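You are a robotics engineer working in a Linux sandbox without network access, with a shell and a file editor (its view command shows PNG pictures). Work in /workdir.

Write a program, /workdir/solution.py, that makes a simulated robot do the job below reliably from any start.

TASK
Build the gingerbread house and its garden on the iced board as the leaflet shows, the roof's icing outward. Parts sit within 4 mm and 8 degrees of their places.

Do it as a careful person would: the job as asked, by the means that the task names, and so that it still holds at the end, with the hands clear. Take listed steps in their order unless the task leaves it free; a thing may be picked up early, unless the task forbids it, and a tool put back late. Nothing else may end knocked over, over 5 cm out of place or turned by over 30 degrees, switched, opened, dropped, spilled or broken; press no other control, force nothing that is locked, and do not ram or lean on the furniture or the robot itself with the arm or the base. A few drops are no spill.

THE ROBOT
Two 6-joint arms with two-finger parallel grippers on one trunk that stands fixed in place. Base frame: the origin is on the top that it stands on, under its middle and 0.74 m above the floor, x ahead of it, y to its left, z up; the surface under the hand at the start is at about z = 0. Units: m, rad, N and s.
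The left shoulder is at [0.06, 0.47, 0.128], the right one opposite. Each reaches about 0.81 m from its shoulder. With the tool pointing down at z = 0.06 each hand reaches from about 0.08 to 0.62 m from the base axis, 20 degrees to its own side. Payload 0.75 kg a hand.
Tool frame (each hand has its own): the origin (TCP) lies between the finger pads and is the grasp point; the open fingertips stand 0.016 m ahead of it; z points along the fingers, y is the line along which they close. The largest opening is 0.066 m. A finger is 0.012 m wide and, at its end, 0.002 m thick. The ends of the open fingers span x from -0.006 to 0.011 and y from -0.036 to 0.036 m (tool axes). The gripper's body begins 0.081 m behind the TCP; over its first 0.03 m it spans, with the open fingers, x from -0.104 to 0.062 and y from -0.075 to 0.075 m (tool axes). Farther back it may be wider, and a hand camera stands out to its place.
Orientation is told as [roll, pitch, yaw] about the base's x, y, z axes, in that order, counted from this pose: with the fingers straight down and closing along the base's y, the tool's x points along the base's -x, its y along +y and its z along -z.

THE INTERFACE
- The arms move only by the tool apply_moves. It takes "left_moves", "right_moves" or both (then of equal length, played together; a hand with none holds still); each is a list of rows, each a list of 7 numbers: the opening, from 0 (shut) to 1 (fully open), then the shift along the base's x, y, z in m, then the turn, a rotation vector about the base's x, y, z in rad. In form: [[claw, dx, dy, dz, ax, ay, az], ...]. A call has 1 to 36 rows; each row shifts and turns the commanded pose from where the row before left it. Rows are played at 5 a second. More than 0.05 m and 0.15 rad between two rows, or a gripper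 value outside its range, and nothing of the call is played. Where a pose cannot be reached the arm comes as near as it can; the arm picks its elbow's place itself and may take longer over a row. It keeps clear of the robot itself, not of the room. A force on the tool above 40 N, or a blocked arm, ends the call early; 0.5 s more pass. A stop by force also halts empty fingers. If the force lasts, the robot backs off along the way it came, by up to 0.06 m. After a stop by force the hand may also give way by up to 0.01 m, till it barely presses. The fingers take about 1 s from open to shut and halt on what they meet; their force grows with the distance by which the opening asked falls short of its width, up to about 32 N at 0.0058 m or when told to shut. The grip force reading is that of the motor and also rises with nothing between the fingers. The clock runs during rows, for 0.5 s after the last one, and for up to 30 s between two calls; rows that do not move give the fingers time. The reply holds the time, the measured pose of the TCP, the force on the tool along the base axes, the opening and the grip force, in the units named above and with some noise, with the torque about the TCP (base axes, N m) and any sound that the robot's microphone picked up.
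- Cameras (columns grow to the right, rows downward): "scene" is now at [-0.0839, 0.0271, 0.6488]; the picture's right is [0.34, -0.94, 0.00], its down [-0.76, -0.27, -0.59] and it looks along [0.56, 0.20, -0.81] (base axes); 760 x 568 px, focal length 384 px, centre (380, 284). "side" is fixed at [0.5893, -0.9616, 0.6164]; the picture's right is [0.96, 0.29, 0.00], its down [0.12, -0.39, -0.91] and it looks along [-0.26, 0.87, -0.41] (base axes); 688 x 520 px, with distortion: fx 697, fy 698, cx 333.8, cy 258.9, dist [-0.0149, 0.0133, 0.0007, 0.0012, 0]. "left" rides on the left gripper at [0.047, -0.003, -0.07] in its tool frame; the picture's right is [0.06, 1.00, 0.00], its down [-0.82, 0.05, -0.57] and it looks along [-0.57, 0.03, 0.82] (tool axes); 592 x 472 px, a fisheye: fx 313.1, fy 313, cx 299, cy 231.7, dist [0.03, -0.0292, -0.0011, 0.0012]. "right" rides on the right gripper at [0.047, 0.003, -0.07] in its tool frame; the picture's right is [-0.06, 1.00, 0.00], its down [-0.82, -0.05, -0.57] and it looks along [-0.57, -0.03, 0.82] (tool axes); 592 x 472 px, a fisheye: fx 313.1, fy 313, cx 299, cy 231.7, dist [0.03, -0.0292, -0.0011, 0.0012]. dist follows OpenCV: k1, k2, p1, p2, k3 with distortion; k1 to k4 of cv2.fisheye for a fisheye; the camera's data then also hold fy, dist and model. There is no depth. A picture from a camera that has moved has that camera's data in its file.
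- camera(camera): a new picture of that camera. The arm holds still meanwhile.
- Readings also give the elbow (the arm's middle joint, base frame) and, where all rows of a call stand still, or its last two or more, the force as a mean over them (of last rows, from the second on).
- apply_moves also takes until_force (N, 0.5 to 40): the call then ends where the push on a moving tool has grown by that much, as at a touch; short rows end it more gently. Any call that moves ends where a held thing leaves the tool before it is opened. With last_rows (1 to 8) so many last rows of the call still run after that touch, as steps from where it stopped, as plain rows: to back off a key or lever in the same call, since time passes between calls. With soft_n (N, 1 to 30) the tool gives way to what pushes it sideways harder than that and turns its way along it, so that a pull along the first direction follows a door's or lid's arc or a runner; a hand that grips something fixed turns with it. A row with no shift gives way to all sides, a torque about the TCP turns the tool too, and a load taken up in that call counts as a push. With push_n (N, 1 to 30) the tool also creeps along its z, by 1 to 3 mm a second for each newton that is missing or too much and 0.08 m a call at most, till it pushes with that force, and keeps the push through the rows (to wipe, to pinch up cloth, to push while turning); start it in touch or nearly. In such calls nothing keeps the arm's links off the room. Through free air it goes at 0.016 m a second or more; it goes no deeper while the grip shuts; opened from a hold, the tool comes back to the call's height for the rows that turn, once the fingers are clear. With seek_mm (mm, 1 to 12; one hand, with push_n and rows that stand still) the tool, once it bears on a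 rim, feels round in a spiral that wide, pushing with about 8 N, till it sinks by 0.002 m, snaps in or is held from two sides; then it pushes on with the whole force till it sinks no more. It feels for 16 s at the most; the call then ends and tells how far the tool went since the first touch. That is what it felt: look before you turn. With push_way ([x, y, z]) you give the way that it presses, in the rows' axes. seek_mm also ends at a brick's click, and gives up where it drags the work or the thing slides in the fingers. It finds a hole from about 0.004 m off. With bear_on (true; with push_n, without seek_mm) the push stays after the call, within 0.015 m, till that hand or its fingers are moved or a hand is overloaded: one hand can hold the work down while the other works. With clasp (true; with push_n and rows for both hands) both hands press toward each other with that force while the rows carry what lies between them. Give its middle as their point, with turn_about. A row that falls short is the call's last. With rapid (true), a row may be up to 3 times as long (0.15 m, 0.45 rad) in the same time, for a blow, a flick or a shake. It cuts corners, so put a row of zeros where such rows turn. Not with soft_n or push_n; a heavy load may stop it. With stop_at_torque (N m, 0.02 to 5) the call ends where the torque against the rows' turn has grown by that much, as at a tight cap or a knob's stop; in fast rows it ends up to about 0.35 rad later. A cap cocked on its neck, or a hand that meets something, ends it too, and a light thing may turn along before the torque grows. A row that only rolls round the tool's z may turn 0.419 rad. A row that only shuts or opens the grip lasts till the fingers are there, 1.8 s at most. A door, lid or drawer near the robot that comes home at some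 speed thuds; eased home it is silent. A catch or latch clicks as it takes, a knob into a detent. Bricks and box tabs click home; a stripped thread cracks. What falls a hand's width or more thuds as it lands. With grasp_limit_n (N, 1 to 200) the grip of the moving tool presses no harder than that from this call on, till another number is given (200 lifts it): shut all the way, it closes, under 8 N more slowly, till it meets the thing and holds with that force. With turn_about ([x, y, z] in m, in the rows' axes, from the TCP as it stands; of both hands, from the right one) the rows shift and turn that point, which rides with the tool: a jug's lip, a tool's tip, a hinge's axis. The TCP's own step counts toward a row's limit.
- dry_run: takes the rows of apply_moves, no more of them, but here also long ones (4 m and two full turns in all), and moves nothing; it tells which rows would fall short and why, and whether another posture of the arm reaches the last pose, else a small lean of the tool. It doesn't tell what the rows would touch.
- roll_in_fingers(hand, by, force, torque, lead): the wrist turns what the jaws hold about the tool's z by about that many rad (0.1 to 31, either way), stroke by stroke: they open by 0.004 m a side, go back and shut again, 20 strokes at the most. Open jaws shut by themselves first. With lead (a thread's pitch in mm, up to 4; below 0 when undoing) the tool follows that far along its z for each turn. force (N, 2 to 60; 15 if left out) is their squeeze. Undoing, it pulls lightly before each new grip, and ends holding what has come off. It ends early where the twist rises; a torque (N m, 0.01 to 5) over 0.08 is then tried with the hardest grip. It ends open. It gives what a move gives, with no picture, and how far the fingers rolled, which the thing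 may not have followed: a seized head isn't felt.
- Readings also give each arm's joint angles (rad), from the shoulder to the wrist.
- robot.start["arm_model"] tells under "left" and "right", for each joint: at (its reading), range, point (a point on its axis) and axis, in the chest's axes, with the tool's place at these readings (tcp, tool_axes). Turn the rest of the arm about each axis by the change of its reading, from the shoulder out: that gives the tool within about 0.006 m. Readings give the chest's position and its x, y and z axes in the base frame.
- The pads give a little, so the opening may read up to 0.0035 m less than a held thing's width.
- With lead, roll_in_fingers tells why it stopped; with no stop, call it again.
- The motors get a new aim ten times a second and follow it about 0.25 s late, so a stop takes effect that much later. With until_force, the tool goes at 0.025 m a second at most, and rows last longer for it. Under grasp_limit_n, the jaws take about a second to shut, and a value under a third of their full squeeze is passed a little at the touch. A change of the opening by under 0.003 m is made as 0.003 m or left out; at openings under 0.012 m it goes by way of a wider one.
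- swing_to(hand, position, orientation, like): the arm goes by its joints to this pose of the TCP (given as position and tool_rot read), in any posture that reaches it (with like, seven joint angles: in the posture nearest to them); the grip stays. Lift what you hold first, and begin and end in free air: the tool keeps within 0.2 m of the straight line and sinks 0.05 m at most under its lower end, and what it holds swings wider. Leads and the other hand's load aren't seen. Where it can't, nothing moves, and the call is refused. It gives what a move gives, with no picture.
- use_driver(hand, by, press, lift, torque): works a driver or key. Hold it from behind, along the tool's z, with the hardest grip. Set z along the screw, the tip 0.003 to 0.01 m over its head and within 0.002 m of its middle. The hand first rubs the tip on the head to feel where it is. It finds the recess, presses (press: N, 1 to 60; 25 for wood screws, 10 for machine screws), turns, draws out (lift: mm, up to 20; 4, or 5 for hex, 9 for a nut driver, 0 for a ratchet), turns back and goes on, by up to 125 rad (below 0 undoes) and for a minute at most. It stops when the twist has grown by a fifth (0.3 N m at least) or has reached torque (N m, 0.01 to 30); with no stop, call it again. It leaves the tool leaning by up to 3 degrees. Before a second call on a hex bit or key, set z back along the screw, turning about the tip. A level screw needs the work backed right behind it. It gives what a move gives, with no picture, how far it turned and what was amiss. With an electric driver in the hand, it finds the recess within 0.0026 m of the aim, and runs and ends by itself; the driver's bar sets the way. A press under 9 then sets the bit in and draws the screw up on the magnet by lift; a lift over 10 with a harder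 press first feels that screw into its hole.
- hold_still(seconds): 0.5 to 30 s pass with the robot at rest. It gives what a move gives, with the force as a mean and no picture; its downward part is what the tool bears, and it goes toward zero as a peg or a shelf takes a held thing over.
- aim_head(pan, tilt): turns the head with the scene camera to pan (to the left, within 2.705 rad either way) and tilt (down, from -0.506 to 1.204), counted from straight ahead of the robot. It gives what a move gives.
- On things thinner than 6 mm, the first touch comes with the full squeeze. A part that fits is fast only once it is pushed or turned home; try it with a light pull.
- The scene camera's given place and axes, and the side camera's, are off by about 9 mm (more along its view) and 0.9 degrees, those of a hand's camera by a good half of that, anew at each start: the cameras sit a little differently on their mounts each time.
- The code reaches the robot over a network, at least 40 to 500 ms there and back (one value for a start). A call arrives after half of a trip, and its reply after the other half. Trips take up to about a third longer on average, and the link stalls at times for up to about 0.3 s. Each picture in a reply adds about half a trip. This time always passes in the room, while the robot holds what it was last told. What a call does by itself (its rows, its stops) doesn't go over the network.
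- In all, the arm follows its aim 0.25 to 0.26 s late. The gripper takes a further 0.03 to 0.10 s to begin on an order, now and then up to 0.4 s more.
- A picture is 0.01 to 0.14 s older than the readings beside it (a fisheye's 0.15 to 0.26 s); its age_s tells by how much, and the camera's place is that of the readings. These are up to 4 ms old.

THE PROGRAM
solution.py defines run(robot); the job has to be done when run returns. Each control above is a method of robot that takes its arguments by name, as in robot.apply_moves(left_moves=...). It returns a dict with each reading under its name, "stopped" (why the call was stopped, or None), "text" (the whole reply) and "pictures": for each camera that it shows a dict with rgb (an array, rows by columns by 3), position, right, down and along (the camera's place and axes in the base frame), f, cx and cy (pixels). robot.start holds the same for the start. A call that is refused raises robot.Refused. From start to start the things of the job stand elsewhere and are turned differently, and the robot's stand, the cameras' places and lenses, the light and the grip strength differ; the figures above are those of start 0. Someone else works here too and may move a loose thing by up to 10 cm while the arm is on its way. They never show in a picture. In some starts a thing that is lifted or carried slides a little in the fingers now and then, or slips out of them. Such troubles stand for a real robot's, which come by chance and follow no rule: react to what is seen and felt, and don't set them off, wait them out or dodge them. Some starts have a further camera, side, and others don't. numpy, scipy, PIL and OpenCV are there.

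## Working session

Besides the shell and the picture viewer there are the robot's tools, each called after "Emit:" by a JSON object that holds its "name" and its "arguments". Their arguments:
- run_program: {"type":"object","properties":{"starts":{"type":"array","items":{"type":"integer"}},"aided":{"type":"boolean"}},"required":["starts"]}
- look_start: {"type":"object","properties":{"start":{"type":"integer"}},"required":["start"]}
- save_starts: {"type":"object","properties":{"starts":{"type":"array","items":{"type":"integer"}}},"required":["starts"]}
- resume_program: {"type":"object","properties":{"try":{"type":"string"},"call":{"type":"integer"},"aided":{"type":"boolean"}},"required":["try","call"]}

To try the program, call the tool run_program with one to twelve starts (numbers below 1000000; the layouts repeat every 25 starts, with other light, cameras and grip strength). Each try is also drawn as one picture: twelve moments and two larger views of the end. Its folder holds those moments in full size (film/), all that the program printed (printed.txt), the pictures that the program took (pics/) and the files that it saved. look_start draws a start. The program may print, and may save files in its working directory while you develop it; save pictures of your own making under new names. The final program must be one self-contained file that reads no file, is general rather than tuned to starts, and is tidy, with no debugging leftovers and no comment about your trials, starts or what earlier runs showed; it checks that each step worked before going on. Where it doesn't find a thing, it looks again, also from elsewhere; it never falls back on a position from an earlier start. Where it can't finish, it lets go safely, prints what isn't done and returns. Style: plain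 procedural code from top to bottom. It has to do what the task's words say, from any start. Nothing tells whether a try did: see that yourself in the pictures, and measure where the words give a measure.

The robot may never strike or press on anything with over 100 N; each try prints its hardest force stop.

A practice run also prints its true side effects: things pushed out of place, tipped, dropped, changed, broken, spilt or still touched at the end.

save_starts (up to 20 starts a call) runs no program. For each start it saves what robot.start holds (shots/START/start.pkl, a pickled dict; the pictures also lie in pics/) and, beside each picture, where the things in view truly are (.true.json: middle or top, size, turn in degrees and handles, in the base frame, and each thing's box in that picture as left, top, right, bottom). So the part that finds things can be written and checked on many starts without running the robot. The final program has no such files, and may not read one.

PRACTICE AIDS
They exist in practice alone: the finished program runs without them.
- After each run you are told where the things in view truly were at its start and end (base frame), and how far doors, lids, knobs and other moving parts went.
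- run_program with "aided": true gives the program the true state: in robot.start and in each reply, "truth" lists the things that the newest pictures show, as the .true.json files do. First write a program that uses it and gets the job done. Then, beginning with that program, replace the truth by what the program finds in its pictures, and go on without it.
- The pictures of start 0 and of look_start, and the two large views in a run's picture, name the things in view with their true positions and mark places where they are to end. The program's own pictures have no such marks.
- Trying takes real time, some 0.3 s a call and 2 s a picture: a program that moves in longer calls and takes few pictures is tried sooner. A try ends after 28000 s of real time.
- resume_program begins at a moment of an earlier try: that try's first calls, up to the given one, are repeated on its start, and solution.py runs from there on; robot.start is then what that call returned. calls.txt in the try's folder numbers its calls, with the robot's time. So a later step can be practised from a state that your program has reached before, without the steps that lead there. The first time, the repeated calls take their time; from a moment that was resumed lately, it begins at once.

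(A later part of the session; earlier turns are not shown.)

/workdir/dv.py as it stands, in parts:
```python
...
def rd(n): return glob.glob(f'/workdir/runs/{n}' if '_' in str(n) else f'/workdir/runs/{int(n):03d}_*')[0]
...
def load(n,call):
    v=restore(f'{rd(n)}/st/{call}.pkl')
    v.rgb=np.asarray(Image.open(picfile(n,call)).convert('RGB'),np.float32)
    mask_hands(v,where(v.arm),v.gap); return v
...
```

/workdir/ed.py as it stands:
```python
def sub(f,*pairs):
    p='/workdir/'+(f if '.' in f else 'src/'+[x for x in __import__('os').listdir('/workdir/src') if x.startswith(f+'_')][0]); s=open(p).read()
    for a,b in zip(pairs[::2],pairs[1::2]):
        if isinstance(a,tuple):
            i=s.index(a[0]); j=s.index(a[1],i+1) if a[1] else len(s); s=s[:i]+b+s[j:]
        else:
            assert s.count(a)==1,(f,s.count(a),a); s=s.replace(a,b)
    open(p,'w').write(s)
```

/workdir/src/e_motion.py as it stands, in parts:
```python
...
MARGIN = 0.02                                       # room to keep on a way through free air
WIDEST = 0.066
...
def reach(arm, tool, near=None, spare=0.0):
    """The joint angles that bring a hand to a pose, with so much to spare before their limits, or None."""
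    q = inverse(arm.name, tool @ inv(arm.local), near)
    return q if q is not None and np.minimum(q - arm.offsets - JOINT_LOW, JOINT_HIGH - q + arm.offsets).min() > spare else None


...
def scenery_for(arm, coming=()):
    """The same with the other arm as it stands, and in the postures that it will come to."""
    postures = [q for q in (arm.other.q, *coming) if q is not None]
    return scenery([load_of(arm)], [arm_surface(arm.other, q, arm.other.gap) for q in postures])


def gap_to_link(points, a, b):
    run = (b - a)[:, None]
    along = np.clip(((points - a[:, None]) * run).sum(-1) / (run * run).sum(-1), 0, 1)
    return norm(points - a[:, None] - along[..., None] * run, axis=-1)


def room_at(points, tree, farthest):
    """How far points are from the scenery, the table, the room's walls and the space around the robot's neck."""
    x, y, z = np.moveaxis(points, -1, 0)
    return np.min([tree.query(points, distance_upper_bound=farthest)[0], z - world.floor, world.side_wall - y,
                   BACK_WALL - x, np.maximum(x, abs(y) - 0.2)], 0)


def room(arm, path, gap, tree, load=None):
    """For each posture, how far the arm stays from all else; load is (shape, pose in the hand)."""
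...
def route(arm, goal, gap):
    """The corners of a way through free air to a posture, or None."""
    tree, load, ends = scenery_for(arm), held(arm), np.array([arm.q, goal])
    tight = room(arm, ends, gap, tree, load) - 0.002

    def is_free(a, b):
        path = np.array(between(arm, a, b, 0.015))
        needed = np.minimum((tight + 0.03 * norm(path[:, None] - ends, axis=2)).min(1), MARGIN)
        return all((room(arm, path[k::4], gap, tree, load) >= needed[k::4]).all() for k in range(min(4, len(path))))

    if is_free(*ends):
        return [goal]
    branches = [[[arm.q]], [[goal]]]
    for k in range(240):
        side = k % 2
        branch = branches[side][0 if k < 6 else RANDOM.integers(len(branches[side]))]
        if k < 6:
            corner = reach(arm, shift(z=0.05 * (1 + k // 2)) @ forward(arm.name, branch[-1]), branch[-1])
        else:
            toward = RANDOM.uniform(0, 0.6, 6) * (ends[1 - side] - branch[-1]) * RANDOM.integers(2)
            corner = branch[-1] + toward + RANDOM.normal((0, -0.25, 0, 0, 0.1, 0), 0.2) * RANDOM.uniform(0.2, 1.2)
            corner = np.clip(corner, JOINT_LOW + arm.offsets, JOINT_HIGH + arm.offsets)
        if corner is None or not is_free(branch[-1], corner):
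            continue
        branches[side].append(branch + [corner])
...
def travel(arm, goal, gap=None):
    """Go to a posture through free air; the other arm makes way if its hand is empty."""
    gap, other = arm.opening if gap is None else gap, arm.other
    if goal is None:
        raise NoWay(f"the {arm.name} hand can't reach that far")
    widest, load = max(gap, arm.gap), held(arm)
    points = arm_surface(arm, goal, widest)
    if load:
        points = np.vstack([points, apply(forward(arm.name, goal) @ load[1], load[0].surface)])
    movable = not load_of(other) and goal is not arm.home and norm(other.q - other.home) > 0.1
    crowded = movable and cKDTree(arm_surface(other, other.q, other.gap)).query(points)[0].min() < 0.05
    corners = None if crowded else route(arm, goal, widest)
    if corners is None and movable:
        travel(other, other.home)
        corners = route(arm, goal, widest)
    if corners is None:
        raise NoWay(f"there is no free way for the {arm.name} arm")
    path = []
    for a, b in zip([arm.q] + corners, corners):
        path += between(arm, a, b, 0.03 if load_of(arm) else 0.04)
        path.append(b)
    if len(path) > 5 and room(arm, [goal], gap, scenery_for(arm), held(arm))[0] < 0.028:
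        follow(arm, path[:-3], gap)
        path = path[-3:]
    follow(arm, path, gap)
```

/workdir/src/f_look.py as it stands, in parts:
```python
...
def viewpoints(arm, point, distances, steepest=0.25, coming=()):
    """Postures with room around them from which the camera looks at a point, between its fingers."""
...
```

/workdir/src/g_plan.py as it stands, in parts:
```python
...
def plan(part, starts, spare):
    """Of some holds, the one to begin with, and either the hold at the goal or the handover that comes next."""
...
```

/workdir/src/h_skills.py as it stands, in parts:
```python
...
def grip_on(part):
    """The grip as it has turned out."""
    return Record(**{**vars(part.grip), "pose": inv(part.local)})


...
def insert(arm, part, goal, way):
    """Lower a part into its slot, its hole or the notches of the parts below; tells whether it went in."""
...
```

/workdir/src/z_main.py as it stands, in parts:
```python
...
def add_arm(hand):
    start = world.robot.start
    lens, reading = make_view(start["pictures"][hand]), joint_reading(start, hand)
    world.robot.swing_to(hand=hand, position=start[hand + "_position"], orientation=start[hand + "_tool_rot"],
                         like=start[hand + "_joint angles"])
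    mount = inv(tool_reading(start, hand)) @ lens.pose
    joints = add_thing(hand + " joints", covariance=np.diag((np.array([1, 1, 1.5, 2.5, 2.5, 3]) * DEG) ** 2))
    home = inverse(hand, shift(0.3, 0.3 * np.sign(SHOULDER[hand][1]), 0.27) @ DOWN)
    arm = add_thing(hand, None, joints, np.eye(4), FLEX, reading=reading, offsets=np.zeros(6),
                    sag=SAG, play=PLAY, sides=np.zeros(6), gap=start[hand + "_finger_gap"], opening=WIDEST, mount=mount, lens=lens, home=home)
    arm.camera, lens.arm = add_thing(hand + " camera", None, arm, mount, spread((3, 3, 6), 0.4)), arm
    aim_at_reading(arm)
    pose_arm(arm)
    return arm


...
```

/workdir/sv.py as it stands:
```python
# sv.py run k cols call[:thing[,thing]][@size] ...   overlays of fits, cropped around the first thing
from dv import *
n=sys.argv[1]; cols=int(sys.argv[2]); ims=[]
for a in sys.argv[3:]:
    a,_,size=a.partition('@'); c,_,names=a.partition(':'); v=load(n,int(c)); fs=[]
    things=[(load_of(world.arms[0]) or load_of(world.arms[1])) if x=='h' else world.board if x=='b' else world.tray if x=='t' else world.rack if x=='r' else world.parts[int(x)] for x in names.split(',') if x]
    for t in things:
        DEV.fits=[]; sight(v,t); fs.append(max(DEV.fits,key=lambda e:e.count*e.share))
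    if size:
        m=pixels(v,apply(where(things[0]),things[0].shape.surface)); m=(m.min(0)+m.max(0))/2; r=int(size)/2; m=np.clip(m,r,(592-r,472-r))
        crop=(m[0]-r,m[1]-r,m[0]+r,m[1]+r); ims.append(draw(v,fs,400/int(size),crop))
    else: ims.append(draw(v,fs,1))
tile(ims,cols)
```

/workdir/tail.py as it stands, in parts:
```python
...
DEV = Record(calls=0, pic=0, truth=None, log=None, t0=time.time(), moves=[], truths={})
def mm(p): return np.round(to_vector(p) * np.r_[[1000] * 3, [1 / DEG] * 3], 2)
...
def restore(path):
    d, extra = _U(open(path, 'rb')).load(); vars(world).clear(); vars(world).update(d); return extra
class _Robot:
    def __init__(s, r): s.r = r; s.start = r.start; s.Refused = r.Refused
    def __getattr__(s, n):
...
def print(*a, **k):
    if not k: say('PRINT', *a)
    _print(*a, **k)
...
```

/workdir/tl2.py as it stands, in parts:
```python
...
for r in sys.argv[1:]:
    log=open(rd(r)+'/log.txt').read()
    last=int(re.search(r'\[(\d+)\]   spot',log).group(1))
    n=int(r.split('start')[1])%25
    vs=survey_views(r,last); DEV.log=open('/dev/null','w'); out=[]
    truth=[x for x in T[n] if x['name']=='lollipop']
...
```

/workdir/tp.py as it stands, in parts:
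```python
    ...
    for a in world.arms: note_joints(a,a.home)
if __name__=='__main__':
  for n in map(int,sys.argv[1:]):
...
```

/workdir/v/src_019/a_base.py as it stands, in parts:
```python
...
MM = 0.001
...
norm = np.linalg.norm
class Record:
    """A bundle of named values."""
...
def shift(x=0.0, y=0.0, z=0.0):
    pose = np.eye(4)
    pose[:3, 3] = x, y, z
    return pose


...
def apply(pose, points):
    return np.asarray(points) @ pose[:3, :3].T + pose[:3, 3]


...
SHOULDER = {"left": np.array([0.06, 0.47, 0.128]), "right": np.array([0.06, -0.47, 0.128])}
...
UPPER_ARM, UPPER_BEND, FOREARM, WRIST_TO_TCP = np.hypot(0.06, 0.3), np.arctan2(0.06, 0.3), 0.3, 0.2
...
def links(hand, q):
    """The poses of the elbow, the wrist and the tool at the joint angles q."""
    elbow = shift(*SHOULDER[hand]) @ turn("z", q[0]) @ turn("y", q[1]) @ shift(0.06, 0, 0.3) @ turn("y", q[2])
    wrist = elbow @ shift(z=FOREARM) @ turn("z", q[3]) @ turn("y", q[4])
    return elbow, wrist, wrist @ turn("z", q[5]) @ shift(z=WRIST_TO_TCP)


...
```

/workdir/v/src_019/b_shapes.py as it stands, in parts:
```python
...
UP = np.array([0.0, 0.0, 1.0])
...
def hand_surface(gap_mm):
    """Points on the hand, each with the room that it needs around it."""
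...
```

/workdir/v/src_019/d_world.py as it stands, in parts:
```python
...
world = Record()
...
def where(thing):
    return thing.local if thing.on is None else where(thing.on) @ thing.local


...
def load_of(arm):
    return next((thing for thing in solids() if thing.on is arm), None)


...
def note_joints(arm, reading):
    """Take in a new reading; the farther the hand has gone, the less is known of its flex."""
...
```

```bash
cd /workdir && cat > /tmp/t.py <<'E'
import sys; sys.path.insert(0,'/workdir')
from dv import *
np.set_printoptions(precision=2)
def parts(arm,path,gap,tree,load=None):
    local, needs = hand_surface(round(gap / MM))
    if load:
        held = apply(load[1], load[0].surface[::1 + len(load[0].surface) // 300])
        local, needs = np.vstack([local, held]), np.r_[needs, np.zeros(len(held))]
    elbows, wrists, tools = np.array([links(arm.name, q) for q in path]).transpose(1, 0, 2, 3)
    points = local @ tools[:, :3, :3].transpose(0, 2, 1) + tools[:, None, :3, 3]
    elbows, wrists = elbows[:, :3, 3], wrists[:, :3, 3]
    far = points[:, norm(local + WRIST_TO_TCP * UP, axis=1) > 0.1][:, ::3]
    own = np.minimum(gap_to_link(far, elbows, wrists) - 0.02, gap_to_link(far, elbows, 0 * elbows + SHOULDER[arm.name]) - 0.06)
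    forearm = wrists[:, None] + np.linspace(0, 1, 12)[:, None] * (elbows - wrists)[:, None]
    waist, shoulder, elbow = np.array(path)[:, :3].T
    heel = SHOULDER[arm.name][1] + 0.3 * np.sin(shoulder) * np.sin(waist)
    ahead = UPPER_ARM * np.sin(shoulder + UPPER_BEND) + FOREARM * np.sin(shoulder + elbow)
    r=room_at(points, tree, 0.04) - needs
    out=np.array([own.min(1), r.min(1), room_at(forearm, tree, 0.08).min(1) - 0.045, world.side_wall - heel - 0.03, ahead - 0.08]).clip(max=.05).T
    for q,o,t,p,k in zip(path,out,tools,points,r.argmin(1)): print(q,np.int32(t[:3,3]*1000),np.int32(o*1000),np.int32(p[k]*1000),np.int32(local[k]*1000))
for c in (591,632):
    restore(f'{rd("022_start507")}/ck/{c}.pkl'); arm=world.arms[0]; note_joints(arm.other,arm.other.home)
    print(c,mm(where(world.board)),world.side_wall, where(arm)[:3,2])
    tree=scenery_for(arm)
    path=[arm.q]
    for z in (.02,.04,.06,.1,.15):
        q=reach(arm,shift(z=z)@where(arm),path[-1],-1)
        if q is not None: path.append(q)
    parts(arm,path,WIDEST,tree); print()
    parts(arm,list(np.linspace(arm.q,arm.home,10)),WIDEST,tree)
E
python3 /tmp/t.py | grep -v PRINT
```

```text
591 [272.64 185.33   0.21   0.23  -0.05 169.5 ] 0.595 [ 0.71 -0.13 -0.69]
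[-1.7  -0.28  2.73  1.04  0.98 -2.27] [178 277  63] [50 29 50 13 50] [189 309  46] [ 9 33 15]
[-1.7  -0.36  2.69  0.98  1.04 -2.16] [178 277  83] [50 32 30 -9 50] [ 99 368 143] [  22   75 -110]
[-1.7  -0.43  2.66  0.94  1.1  -2.06] [178 277 103] [ 50  32  10 -28  50] [ 99 368 163] [  22   75 -110]
[-1.7  -0.49  2.61  0.9   1.16 -1.97] [178 277 123] [ 50  50  -6 -44  50] [ 66 268 189] [  28  -30 -123]
[-1.7  -0.57  2.52  0.85  1.28 -1.82] [178 277 163] [ 50  50 -30 -65  50] [ 66 268 229] [  28  -30 -123]
[-1.7  -0.63  2.38  0.81  1.41 -1.67] [178 277 213] [ 50  50 -46 -79  50] [ 66 268 279] [  28  -30 -123]

[-1.7  -0.28  2.73  1.04  0.98 -2.27] [178 277  63] [50 29 50 13 50] [189 309  46] [ 9 33 15]
[-1.58 -0.27  2.61  0.93  1.06 -2.08] [197 275  82] [50 17 31 14 50] [199 234  83] [ -6 -41   1]
[-1.46 -0.26  2.49  0.81  1.14 -1.9 ] [213 276 100] [50 11 36 17 50] [213 236  93] [  2 -41   1]
[-1.34 -0.26  2.37  0.7   1.22 -1.72] [228 279 119] [50 16 50 21 50] [226 235 111] [  5 -43  -4]
[-1.22 -0.25  2.25  0.58  1.3  -1.53] [240 281 138] [50 21 50 25 50] [252 231 148] [-12 -48 -16]
[-1.1  -0.24  2.13  0.46  1.37 -1.35] [252 284 159] [50 25 50 31 50] [267 229 174] [-15 -51 -23]
[-0.98 -0.23  2.01  0.35  1.45 -1.17] [264 286 183] [50 38 50 37 50] [265 243 175] [  5 -43  -4]
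[-0.86 -0.23  1.9   0.23  1.53 -0.98] [276 289 209] [50 50 50 44 50] [274 257 186] [  9 -35  15]
[-0.74 -0.22  1.78  0.12  1.61 -0.8 ] [288 293 238] [50 50 50 50 50] [220 292 335] [  62   13 -100]
[-0.62 -0.21  1.66  0.    1.69 -0.62] [300 299 270] [50 50 50 50 50] [322 374 380] [ -22   75 -110]
632 [272.67 185.27   0.18   0.23  -0.06 169.5 ] 0.595 [ 0.86  0.06 -0.51]
[-2.06  0.06  2.54  0.84  1.37 -2.68] [122 276  66] [50 14 18 50 50] [ 21 208 104] [  22  -60 -110]
[-2.06 -0.02  2.52  0.83  1.44 -2.61] [122 276  86] [50 14 18 50 50] [ 21 208 124] [  22  -60 -110]
[-2.06 -0.09  2.5   0.82  1.5  -2.55] [122 276 106] [50 14 18 50 50] [ 21 208 144] [  22  -60 -110]
[-2.06 -0.15  2.47  0.82  1.56 -2.48] [122 276 126] [50 14 18 50 50] [ 21 208 164] [  22  -60 -110]
[-2.06 -0.25  2.41  0.82  1.67 -2.36] [122 276 166] [49 14 18 28 50] [ 21 208 204] [  22  -60 -110]
[-2.06 -0.34  2.3   0.85  1.81 -2.21] [122 276 216] [50 14 18  5 50] [ 21 208 254] [  22  -60 -110]

[-2.06  0.06  2.54  0.84  1.37 -2.68] [122 276  66] [50 14 18 50 50] [ 21 208 104] [  22  -60 -110]
[-1.9   0.03  2.44  0.74  1.41 -2.45] [134 272  76] [ 50  -1 -17  50  50] [ -5 205 146] [  28  -30 -165]
[-1.74 -0.    2.34  0.65  1.45 -2.22] [148 268  89] [ 50  11 -30  50  50] [ 18 210 177] [  28    0 -165]
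[-1.58 -0.03  2.24  0.56  1.48 -1.99] [164 264 104] [50 17 13 50 50] [149 200  99] [ 18 -55 -32]
[-1.42 -0.06  2.15  0.47  1.52 -1.76] [183 261 122] [50 22 43 50 50] [200 237  98] [ -1 -35  15]
[-1.26 -0.09  2.05  0.37  1.55 -1.53] [204 260 145] [50 24 50 50 50] [218 235 119] [ -1 -35  15]
[-1.1  -0.12  1.95  0.28  1.59 -1.3 ] [228 263 171] [50 29 50 50 50] [248 214 172] [-12 -48 -16]
[-0.94 -0.15  1.85  0.19  1.62 -1.07] [253 269 200] [50 38 50 50 50] [260 239 177] [ -1 -35  15]
[-0.78 -0.18  1.76  0.09  1.66 -0.85] [277 282 233] [50 50 50 50 50] [215 278 323] [ 62  13 -89]
[-0.62 -0.21  1.66  0.    1.69 -0.62] [300 299 270] [50 50 50 50 50] [322 374 380] [ -22   75 -110]
```

```bash
cd /workdir && cat > tro.py <<'E'
# route benchmark over checkpoints
from dv import *
import time,re
def cases(run):
    n=int(run.split('start')[1])%25
    for c,what,name in re.findall(r'=== CK (\d+) (take|set_down) (.*?) (?:left|right) ',open(rd(run)+'/log.txt').read()):
        restore(f'{rd(run)}/ck/{c}.pkl'); world.side_wall={6:.692,8:.692,11:.692,16:.746,12:.592}.get(n,.644)
        if what=='take':
            arm=min(world.arms,key=lambda a:room(a,[a.q],a.gap,scenery_for(a))[0]); 
            if room(arm,[arm.q],arm.gap,scenery_for(arm))[0]>.022: continue
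            note_joints(arm.other,arm.other.home)
            yield c,arm,arm.home,WIDEST
        else:
            arm=[a for a in world.arms if load_of(a)][0]; part=load_of(arm); note_joints(arm.other,arm.other.home)
            if world.parts.index(part)<6: continue
            try: _,h,_=plan(part,[Record(arm=arm,grip=grip_on(part),cost=0)],.02)
            except Trouble: continue
            if h: yield c,arm,reach(arm,shift(z=part.entry+.02)@h.pose@h.grip.pose,h.q),arm.gap
if __name__=='__main__':
  DEV.log=open('/dev/null','w')
  for run in sys.argv[1:]:
    s=''; T=0
    for c,arm,g,gap in cases(run):
        t=time.process_time(); r=route(arm,g,gap); t=time.process_time()-t; T+=t
        s+=' '+(f'{len(r)}' if r else f'X{c}')
    print(run,s,f'{T:.0f}s',flush=True)
E
R=$(ls runs | grep -E "^(022)_"); (OMP_NUM_THREADS=1 python3 tro.py $(echo "$R" | head -6) > v/1.txt 2>&1 & OMP_NUM_THREADS=1 python3 tro.py $(echo "$R" | tail -6) > v/2.txt 2>&1; wait); cat v/1.txt v/2.txt
```

```text
022_start1000  1 1 1 1 1 1 1 6 1 1 1 1 1 1 1 4 1 1 1 3 3 3 1 1 3 3s
022_start115  1 1 1 1 1 1 6 1 2 1 3 1 1 1 2 2 3 1 3 2 3 3 2s
022_start2001  1 1 1 1 1 4 1 2 1 3 1 1 1 2 1 2 1 1 2 1 1 3 1s
022_start216  1 1 1 1 1 6 1 2 1 2 1 1 2 3 2 2 1 2 1 3 2s
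022_start3002  1 1 1 1 1 4 1 1 1 3 1 1 1 2 2 2 4 1 1 2 2s
022_start31017  1 1 1 1 1 1 6 1 2 1 2 1 1 1 2 2 3 1 3 1 2 2s
022_start40003  1 1 1 1 1 4 1 2 1 2 1 1 1 3 2 3 1 3 1 3 2s
022_start507  1 1 1 1 1 2 2 4 2 2 1 3 3 4 1 7 4 3 6 X608 11 6 11 3 12s
022_start60008  1 1 1 1 1 6 1 2 1 2 1 2 3 3 1 3 2 2 3 3 2s
022_start709  1 1 1 1 1 5 1 2 1 3 1 2 1 2 1 3 1 2 1 3 2s
022_start811  1 1 1 1 1 4 1 3 1 1 1 2 1 1 2 2 2 3 1 1 1s
022_start900013  1 1 1 1 3 1 1 1 1 3 1 3 2 3 1 1 1s
```

```bash
cd /workdir && cat > /tmp/e.py <<'E'
import sys; sys.path.insert(0,'/workdir')
from ed import sub
sub('e','def route(arm, goal, gap):','def route(arm, goal, gap, margin=MARGIN):',
'axis=2)).min(1), MARGIN)','axis=2)).min(1), margin)',
'''                return (way[::-1] if side else way)[1:]
    return None''','''                return (way[::-1] if side else way)[1:]
    return route(arm, goal, gap, 0.6 * MARGIN) if margin == MARGIN else None''')
E
python3 /tmp/e.py; python3 tro.py 022_start507; python3 - <<'E' | grep -v PRINT
import sys; sys.path.insert(0,'/workdir')
from dv import *
import time
for c in (591,632):
    restore(f'{rd("022_start507")}/ck/{c}.pkl'); arm=world.arms[0]; note_joints(arm.other,arm.other.home); s=''
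    for g in viewpoints(arm,where(world.parts[-1])[:3,3],(.13,.25),.1)[:8]:
        t=time.process_time(); r=route(arm,g,WIDEST); s+=f' {len(r) if r else "X"}({time.process_time()-t:.1f})'
    print(c,s)
E
./lg 022_start1000 318 384 170
```

```text
022_start507  1 1 1 1 1 2 2 4 2 2 1 3 3 4 1 7 4 3 6 10 12 7 9 3 20s
591  4(3.1) 5(2.8) 3(1.7) 9(3.5) 5(1.0) 4(3.3) 5(3.8) 4(2.8)
632  X(7.9) X(3.3) 7(4.6) X(3.9) X(4.7) X(5.1) X(5.9) X(5.6)
[321] travel left [199 249 73.7] err [-1.2 0.6 0.7 0.2 -0.1 -0.5] cpu 1.2
[322] travel right [150.9 148.5 264.2] err [1 -8.2 0.8 0.8 -0.5 -0.1] cpu 0.0
[323] sight 323r board ok 169/0.68s1 170/0.69s1 170/0.69s1 170/0.69s1 [0.9 0.8 -0.2 0.1 -0.1 0.1] 
[323] sight 323r lower tree half NO 11/0.65s-1 15/0.83s-1 15/0.83s-1 12/0.75s-1 eye-10,7,29
[324] travel right [348.8 82.6 177.1] err [4 7.4 -5.6 -1 0.9 0 ] cpu 0.0
[325] sight 325r board ok 255/1.00s2 [-0.8 0.4 0 0.1 0 0 ] 
[325] sight 325r lower tree half NO 16/1.00s-1 16/1.00s-1 16/1.00s-1 16/1.00s-1 eye-21,-18,17
[326] travel right [299.5 124.3 147.2] err [-0.6 -2.1 3.7 0.5 -0.2 0 ] cpu 0.0
[327] sight 327r board ok 131/0.85s2 [-0.3 -0.1 -0.4 0.1 0 0 ] 
[327] sight 327r lower tree half NO 11/0.92s-1 11/0.92s-1 11/0.92s-1 11/0.92s-1 eye-16,-13,15
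[328] travel right [367.3 55.3 212.6] err [0.4 -2 -2.8 0.2 0.3 -0.3] cpu 0.0
[329] sight 329r board ok 278/1.00s0 [0.1 0.3 0.2 0 -0.1 0 ] 
[329] sight 329r lower tree half NO 0/0.00s-1 0/0.00s-1 0/0.00s-1 0/0.00s-1 eye-24,-20,20
[330] travel right [210.4 160.8 213.2] err [0.2 -1.4 3.9 0.6 -0.1 0.5] cpu 0.0
[331] sight 331r board ok 181/0.92s1 [-0.2 0.8 -0.2 0.1 0.1 0.1] 
[331] sight 331r lower tree half NO 12/1.00s-1 eye-11,1,24
[331] PRINT lower tree half: it can't be seen over its place
[331] === CK 331 set_down lower tree half left q [-0.6 -0.3 2.8 -1.5 0.6 2.2] t 1345
[332] travel right [297.9 -300.5 264.6] err [2.1 -0.5 5.4 -0.1 0.1 -0.6] cpu 0.1
[333] travel left [200.5 248.4 74.5] err [-2.1 2 0.3 -0.1 0.1 0.3] cpu 0.1
[334] travel right [374.4 51.5 121.5] err [3 -1 -2.5 0.1 0.4 0 ] cpu 0.1
[335] sight 335r board ok 228/0.95s3 [1.2 0.2 0.7 0.1 0 -0.1] 
[335] sight 335r lower tree half NO 3/0.16s-1 3/0.16s-1 3/0.16s-1 3/0.16s-1 eye-27,-19,7
[337] travel right [226.9 168.2 205.3] err [-1.3 -2.7 2.9 0.4 -0.4 -0.1] cpu 0.1
[338] sight 338r board ok 112/0.68s1 112/0.68s1 112/0.68s1 112/0.68s1 [-0.6 0.7 -0.1 0.1 0.1 0.1] 
[338] sight 338r lower tree half NO 12/0.86s-1 eye-9,-4,23
[339] travel right [232.3 83.8 253.9] err [1.2 -1.8 -1.1 -0.1 0.1 0.3] cpu 0.0
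[340] sight 340r board ok 214/0.94s2 [1.4 -0.5 0.1 -0.1 -0.2 0.1] 
[340] sight 340r lower tree half NO 0/0.00s-1 eye-23,0,25
[341] travel right [177.9 146.1 206.5] err [2.2 2.7 1 -0.3 0.2 -0.3] cpu 0.0
[342] sight 342r board ok 90/0.99s2 [-0.8 0.7 -0.3 0.1 0.2 0 ] 
[342] sight 342r lower tree half NO 8/0.80s-1 7/0.78s-1 7/0.78s-1 7/0.78s-1 eye-15,6,21
[343] travel right [274.8 53.7 342 ] err [-2.6 3.5 -2.6 -0.5 -0.5 0 ] cpu 0.0
[344] sight 344r board ok 235/0.87s1 [0.2 1.6 0.4 0.2 -0.1 0.1] 
[344] sight 344r lower tree half NO 0/0.00s-1 eye-23,-5,37
[344] PRINT lower tree half: it can't be seen over its place
[344] === CK 344 set_down lower tree half left q [-0.6 -0.3 2.8 -1.5 0.6 2.2] t 1403
[345] travel left [198.3 250.4 73.4] err [0.3 -0.1 -0.4 -0.2 0 0.4] cpu 0.0
[347] travel right [420.2 19.3 179.2] err [-1.4 2.2 1.4 -0.1 0 0.9] cpu 0.1
[348] sight 348r board ok 334/0.96s2 [-0.3 -0.1 0.3 -0.1 -0.1 0 ] 
[348] sight 348r lower tree half NO 16/0.73s-1 16/0.73s-1 16/0.73s-1 16/0.73s-1 eye-29,-26,15
[349] travel right [378.2 51.1 171.8] err [-2.5 -1.8 -0.6 0 0 -0.8] cpu 0.0
[350] sight 350r board ok 295/0.78s3 295/0.78s3 295/0.78s3 295/0.78s3 [-0.5 0.3 0 0 0 -0.1] 
[350] sight 350r lower tree half NO 13/0.68s-1 13/0.68s-1 13/0.68s-1 14/0.74s-1 eye-26,-22,14
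[351] travel right [291.9 149.4 171.2] err [-0.5 2 1.9 0.2 -0.3 0.1] cpu 0.0
[352] sight 352r board ok 184/0.83s2 [-0.6 0.5 -0.1 0.1 -0.1 0 ] 
[352] sight 352r lower tree half NO 14/1.00s-1 14/1.00s-1 14/1.00s-1 13/1.00s-1 eye-13,-14,17
[354] travel right [378.4 58.8 258.3] err [3.1 -2.5 -2.5 -0.8 0.3 -0.7] cpu 0.1
[355] sight 355r board ok 261/0.90s1 [0.4 0.6 0.5 0.1 -0.1 0 ] 
[355] sight 355r lower tree half NO 7/1.00s-1 7/1.00s-1 7/1.00s-1 7/1.00s-1 eye-23,-21,27
[356] travel right [260.9 123.1 246.9] err [-3.4 -1.7 2.2 0.7 -0.3 1 ] cpu 0.0
[357] sight 357r board ok 218/0.76s0 218/0.76s0 218/0.76s0 218/0.76s1 [-0.6 0.6 -0.1 0.1 0.1 0 ] 
[357] sight 357r lower tree half NO 8/0.73s-1 7/0.70s-1 7/0.70s-1 8/0.89s-1 eye-15,-7,28
[357] PRINT lower tree half: it can't be seen over its place
[357] === CK 357 set_down lower tree half left q [-0.6 -0.3 2.8 -1.5 0.6 2.2] t 1453
[358] travel left [197 249.6 73.4] err [-0.2 -1.4 0 0.4 -0.1 -0.1] cpu 0.0
[360] travel right [417.9 16.5 138.9] err [1.5 -1.8 -1.4 0.1 0.3 -0.4] cpu 0.1
[361] sight 361r board ok 435/0.94s1 [-0.1 0.3 0.5 0.1 0 -0.1] 
[361] sight 361r lower tree half NO 19/1.00s-1 19/1.00s-1 19/1.00s-1 19/1.00s-1 eye-30,-25,9
[363] travel right [190.9 169.3 183.3] err [-3.6 -1.6 1.4 0.4 -0.8 0.2] cpu 0.1
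[364] sight 364r board ok 103/0.95s1 [-0.7 0.5 -0.3 0 0.1 0 ] 
[364] sight 364r lower tree half NO 13/0.87s-1 eye-9,1,21
[365] travel right [337.9 78.5 258.6] err [-0.1 5.2 -2.1 -1.1 0.3 0.4] cpu 0.0
[366] sight 366r board ok 260/0.72s1 260/0.72s1 260/0.72s1 260/0.72s1 [0 0.8 0.4 0.1 -0.1 0 ] 
[366] sight 366r lower tree half NO 6/1.00s-1 0/0.00s-1 0/0.00s-1 8/1.00s-1 eye-20,-15,28
[367] travel right [253 123.7 248.2] err [1.9 -7.7 2.2 1.1 -0.2 -0.5] cpu 0.0
[368] sight 368r board ok 201/0.75s0 201/0.75s0 201/0.75s0 201/0.75s0 [-0.3 0.1 0 0 0 0 ] 
[368] sight 368r lower tree half NO 7/0.64s-1 7/0.64s-1 6/0.60s-1 6/0.60s-1 eye-14,-6,28
[370] travel right [218.7 102.9 291.8] err [0.8 3.1 0.7 -0.1 0.1 -0.1] cpu 0.1
[371] sight 371r board ok 159/0.81s1 159/0.81s1 159/0.81s1 159/0.81s1 [0 0.8 -0.1 0.1 0 0 ] 
[371] sight 371r lower tree half NO 0/0.00s-1 eye-17,-3,32
[371] PRINT lower tree half: it can't be seen over its place
[371] === CK 371 set_down lower tree half left q [-0.6 -0.3 2.8 -1.5 0.6 2.2] t 1522
[372] travel left [199.1 250.2 74.3] err [-0.5 0.7 -0.9 -0.2 -0.1 -0.1] cpu 0.0
[373] travel right [327.9 127.2 165.8] err [2.9 0.9 -2.4 -0.2 0.4 0 ] cpu 0.0
[374] sight 374r board ok 206/0.85s2 [-0.2 0.5 0.2 0.1 -0.1 -0.1] 
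[374] sight 374r lower tree half ok 25/0.93s1 [-3.8 0.3 -0.5 0.1 3.3 0.1] eye-16,-18,15
[375] travel right [191.3 152.6 219.2] err [-6 -1.1 -0.2 0.3 -0.8 -0.4] cpu 0.1
[376] sight 376r board ok 136/1.00s2 [-0.3 0.6 -0.1 0 0 0 ] 
[376] sight 376r lower tree half NO 19/0.95s-1 eye-15,-1,23
[377] travel right [220.7 101.3 291.6] err [-0.1 2.6 -0.5 -0.7 -0.1 0.1] cpu 0.0
[378] sight 378r board ok 165/0.81s1 164/0.81s1 164/0.81s1 164/0.81s1 [0.1 0.5 -0.1 0 0 0.1] 
[378] sight 378r lower tree half NO 7/0.88s-1 eye-19,-3,31
[380] travel right [272.6 68.7 348.5] err [0.4 0.9 0.5 0 0.1 -0.1] cpu 0.1
[381] sight 381r board ok 233/0.76s0 233/0.76s0 233/0.76s0 233/0.76s0 [0.2 1.1 0.3 0.1 -0.1 0.1] 
[381] sight 381r lower tree half NO 5/0.83s-1 eye-22,-7,37
[382] travel right [173.1 68.3 281.9] err [0.8 -1.8 1 0.1 -0.4 0.3] cpu 0.0
[383] sight 383r board ok 204/0.94s0 [-0.6 0.3 -0.4 0.1 0.1 0 ] 
[383] sight 383r lower tree half NO 0/0.00s-1 eye-22,6,29
[384] glide l err [-1.8 -0.8 0 -0.2 0.4 0.1] F [-5.4, 3.3, -0.9]
```

```bash
cd /workdir && cat > /tmp/e.py <<'E'
import sys; sys.path.insert(0,'/workdir')
from ed import sub
sub('e','''    branches = [[[arm.q]], [[goal]]]
''','''    branches = [[[arm.q]], [[goal]]]
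    for corner in arm.trail[::-1]:
        if is_free(branches[0][-1][-1], corner):
            branches[0].append(branches[0][-1] + [corner])
''','''    path = []
    for a, b in zip([arm.q] + corners, corners):
''','''    path, arm.trail = [], [arm.q] + corners
    for a, b in zip(arm.trail, corners):
''','"""The corners of a way through free air to a posture, or None."""','"""The corners of a way through free air to a posture, or None; it may begin back along the way the arm came."""')
sub('z','opening=WIDEST, mount=mount, lens=lens, home=home)','opening=WIDEST,\n                    mount=mount, lens=lens, home=home, trail=[])')
sub('tail.py','vars(world).update(d); return extra','vars(world).update(d)\n    for a in world.arms: vars(a).setdefault("trail", [])\n    return extra')
E
python3 /tmp/e.py; python3 sv.py 022_start1000 4 323:h@200 325:h@200 327:h@200 331:h@200 338:h@200 342:h@200 352:h@200 374:h@200 >/dev/null; ./lg 022_start1000 296 321 170; ./lg 022_start1000 384 410 170
```

```text
[296] glide r* err [1 -0.2 2.6 -0.1 0 -0.2] F [-3.1, -9.9, 5.9]
[297] glide r* err [1.4 -2.8 2.8 -0.3 0 0 ] F [3.4, 9.8, -1.3]
[298] glide r* err [1.5 -0.6 0.6 -0.2 0.1 0 ] F [-4.1, -10.6, 0.5]
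[299] glide r* err [0.7 0.1 1 0 0.1 0 ] F [-4.9, -11.2, -0.4]
[300] glide r* err [0.8 -0.2 1.4 0.1 0.2 -0.2] F [-3.4, -10.4, -0.3]
[301] sight 301l board ok 185/0.83s1 [0.1 -0.1 0 0 0 0 ] 
[301] sight 301l lower tree half NO 17/0.63s-1 19/0.61s-1 17/0.63s-1 17/0.57s-1 eye7,-15,23
[302] glide r* err [0.6 -0.1 2.9 0.1 0.2 -0.2] F [5.2, 13.6, -0.9]
[302] INSERT lower tree half True [0.6 -0.1 1.4 0.1 0.2 -0.2]
[304] glide r err [-2.3 0.9 -1.2 0 -0.1 0.2] F [0.5, 3.3, -6.2]
[305] sight 305r board ok 215/0.98s0 [-0.1 0.1 0 0 0.1 0 ] 
[305] sight 305r lower tree half ok 61/0.90s3 [0.1 0.8 0.5 -0.2 0.7 -0.3] eye-6,0,14
[306] sight 306l board ok 190/0.80s0 190/0.80s0 190/0.80s0 190/0.80s0 [0 0 0 0 0 0] 
[306] sight 306l lower tree half ok 74/0.91s6 [-0.5 -0.3 0.2 0.3 0.2 0.1] eye7,-15,23
[306] RESULT lower tree half [0.2 0.6 0.5] 0.9 true (array([0.1, 0.6, 0 ]), 0)
[306] === CK 306 take lower tree half left grip [-6.9 0 29.2 -166.3 0 68.9] cost 2.0 t 1247
[307] travel right [301.2 -300.9 270.1] err [-1.2 -0.9 -0.1 -0.1 -0.3 -0.2] cpu 0.0
[308] travel left [371.3 -75.4 120.1] err [0.5 2 3.4 -0.6 0 -0.7] cpu 0.1
[309] sight 309l tray ok 455/0.93s2 [-1.2 0.6 -0.1 0.1 0 -0.1] 
[309] sight 309l lower tree half ok 60/0.87s0 [-0.1 0.1 0.1 0 0 0.1] eye11,-3,18
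[311] travel left [343.8 -125.8 88.5] err [1.4 0.2 -2.2 0 -0.5 0.2] cpu 0.1
[312] sight 312l tray ok 272/0.88s2 [-0.8 -0.2 0.4 0.1 0.1 0 ] 
[312] sight 312l lower tree half ok 53/0.93s1 [0 0.1 -0.1 -0.1 0 -0.1] eye12,0,9
[313] glide l err [0.2 0.7 0.9 -0.2 0.3 0.1] F [-7.4, 14.7, -0.5]
[314] glide l err [-0.2 0.5 0.4 -0.2 0 -0.2] F [-10.1, 17.2, 0.6]
[315] sight 315l tray ok 140/0.83s0 [-0.1 0.1 0 0.1 0 0 ] 
[315] sight 315l lower tree half ok 40/0.78s6 [0.4 0.1 -0.3 -0.1 0.1 0.1] eye8,0,5
[316] closed 0.005 23.2
[317] === CK 317 set_down lower tree half left q [-0.6 -0.3 2.8 -1.5 0.6 2.2] t 1278
[321] travel left [199 249 73.7] err [-1.2 0.6 0.7 0.2 -0.1 -0.5] cpu 1.2
[384] glide l err [-1.8 -0.8 0 -0.2 0.4 0.1] F [-5.4, 3.3, -0.9]
[385] glide l err [0.9 0.5 0.2 0.2 -0.5 0.1] F [-0.2, -0.3, -6.7]
[386] sight 386l board ok 138/0.83s2 [0.1 -0.9 0.5 -0.2 -0.1 0.1] 
[386] sight 386l lower tree half ok 37/0.90s3 [0.6 -0.2 -0.6 -0.1 0.3 0.4] eye8,0,5
[387] glide l err [-1.1 0.7 -1 -0.1 0.1 -0.1] F [1.0, -0.7, 5.5]
[388] sight 388r board ok 195/0.94s1 [0 0 0 0 0 0] 
[388] sight 388r lower tree half NO 0/0.00s-1 0/0.00s-1 0/0.00s-1 0/0.00s-1 eye-17,10,33
[389] glide l err [-0.2 -0.7 -0.5 -0.2 0.2 -0.1] F [0.8, -2.4, -6.2]
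[390] glide l err [0.4 -0.6 0.3 -0.1 0 0 ] F [1.3, -0.6, -6.3]
[391] glide l err [-0.2 -0.2 1.2 0.2 0 0.2] F [-4.7, 2.5, -0.7]
[392] glide l* err [-0.3 1.2 2 0.2 0.1 -0.3] F [2.5, 1.7, 4.8]
[393] glide l* err [-0.7 1.4 0.2 0.3 0.2 -0.4] F [-7.6, 2.2, 0.2]
[394] glide l* err [0.7 0.4 0.3 0.4 -0.1 -0.1] F [6.3, -2.6, -2.3]
[395] glide l* err [-0.2 0 0.5 -0.2 0.2 -0.1] F [7.2, -1.9, -0.1]
[396] glide l* err [-0.3 0 1.5 -0.3 0 -0.2] F [1.0, -2.2, 4.4]
[397] sight 397r board ok 199/0.93s1 [-0.2 0 -0.1 0 0 0 ] 
[397] sight 397r lower tree half NO 0/0.00s-1 eye-21,6,33
[398] glide l* err [-0.8 -0.6 1.7 0 0.3 0 ] F [-0.1, 1.2, 8.6]
[398] INSERT lower tree half True [-0.8 -0.6 0.1 0 0.3 0 ]
[400] glide l err [-0.7 -0.8 -0.6 0.1 0 0.3] F [-0.4, -1.8, -6.5]
[401] sight 401l board ok 243/0.78s0 245/0.79s0 246/0.79s0 245/0.79s0 [0.2 -0.5 0 -0.1 -0.1 0.1] 
[401] sight 401l lower tree half ok 44/0.77s1 [-0.4 0.5 0.5 -0.4 0.1 0.1] eye11,0,9
[402] sight 402r board ok 210/0.94s1 [0 0 0 0 0 0] 
[402] sight 402r lower tree half ok 49/0.91s0 [0.1 0 0.1 0 0.1 -0.1] eye-21,6,33
[402] RESULT lower tree half [-0.1 0.7 0.6] 0.4 true (array([-0.6, -0.5, 0 ]), 0)
[402] === CK 402 take pointed tree half right grip [0 0 64 0 180 0] cost 0.1 t 1620
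[403] travel right [369.4 -88.2 127.7] err [0.1 0.4 0.7 -0.7 0.8 0 ] cpu 0.0
[404] sight 404r tray ok 254/0.87s1 [-0.1 0.5 0.5 0 0 0 ] 
[404] sight 404r pointed tree half ok 66/0.78s2 66/0.78s2 66/0.78s2 66/0.78s3 [0 -0.2 0.3 -0.6 0 0 ] eye0,6,16
[406] travel right [388 -73.1 116.4] err [-0.2 -1 -0.1 -0.1 -0.2 0 ] cpu 0.1
[407] sight 407r tray ok 221/0.82s1 [-0.2 -0.3 0.3 -0.1 0 0.1] 
[407] sight 407r pointed tree half ok 58/0.83s0 [0.1 0 0 0 0 0 ] eye-3,0,16
[408] glide r err [0.9 -0.6 0.2 -0.1 0 0.1] F [1.0, 0.3, 4.3]
[409] glide r err [0 0.8 -1.2 0 0.1 -0.1] F [1.3, 0.8, 3.1]
[410] sight 410r tray ok 159/0.80s0 [0.1 -0.2 0.2 0 0 0 ] 
[410] sight 410r pointed tree half ok 67/0.91s0 [0.1 0.1 0.1 0 0 0.1] eye-3,0,13
```

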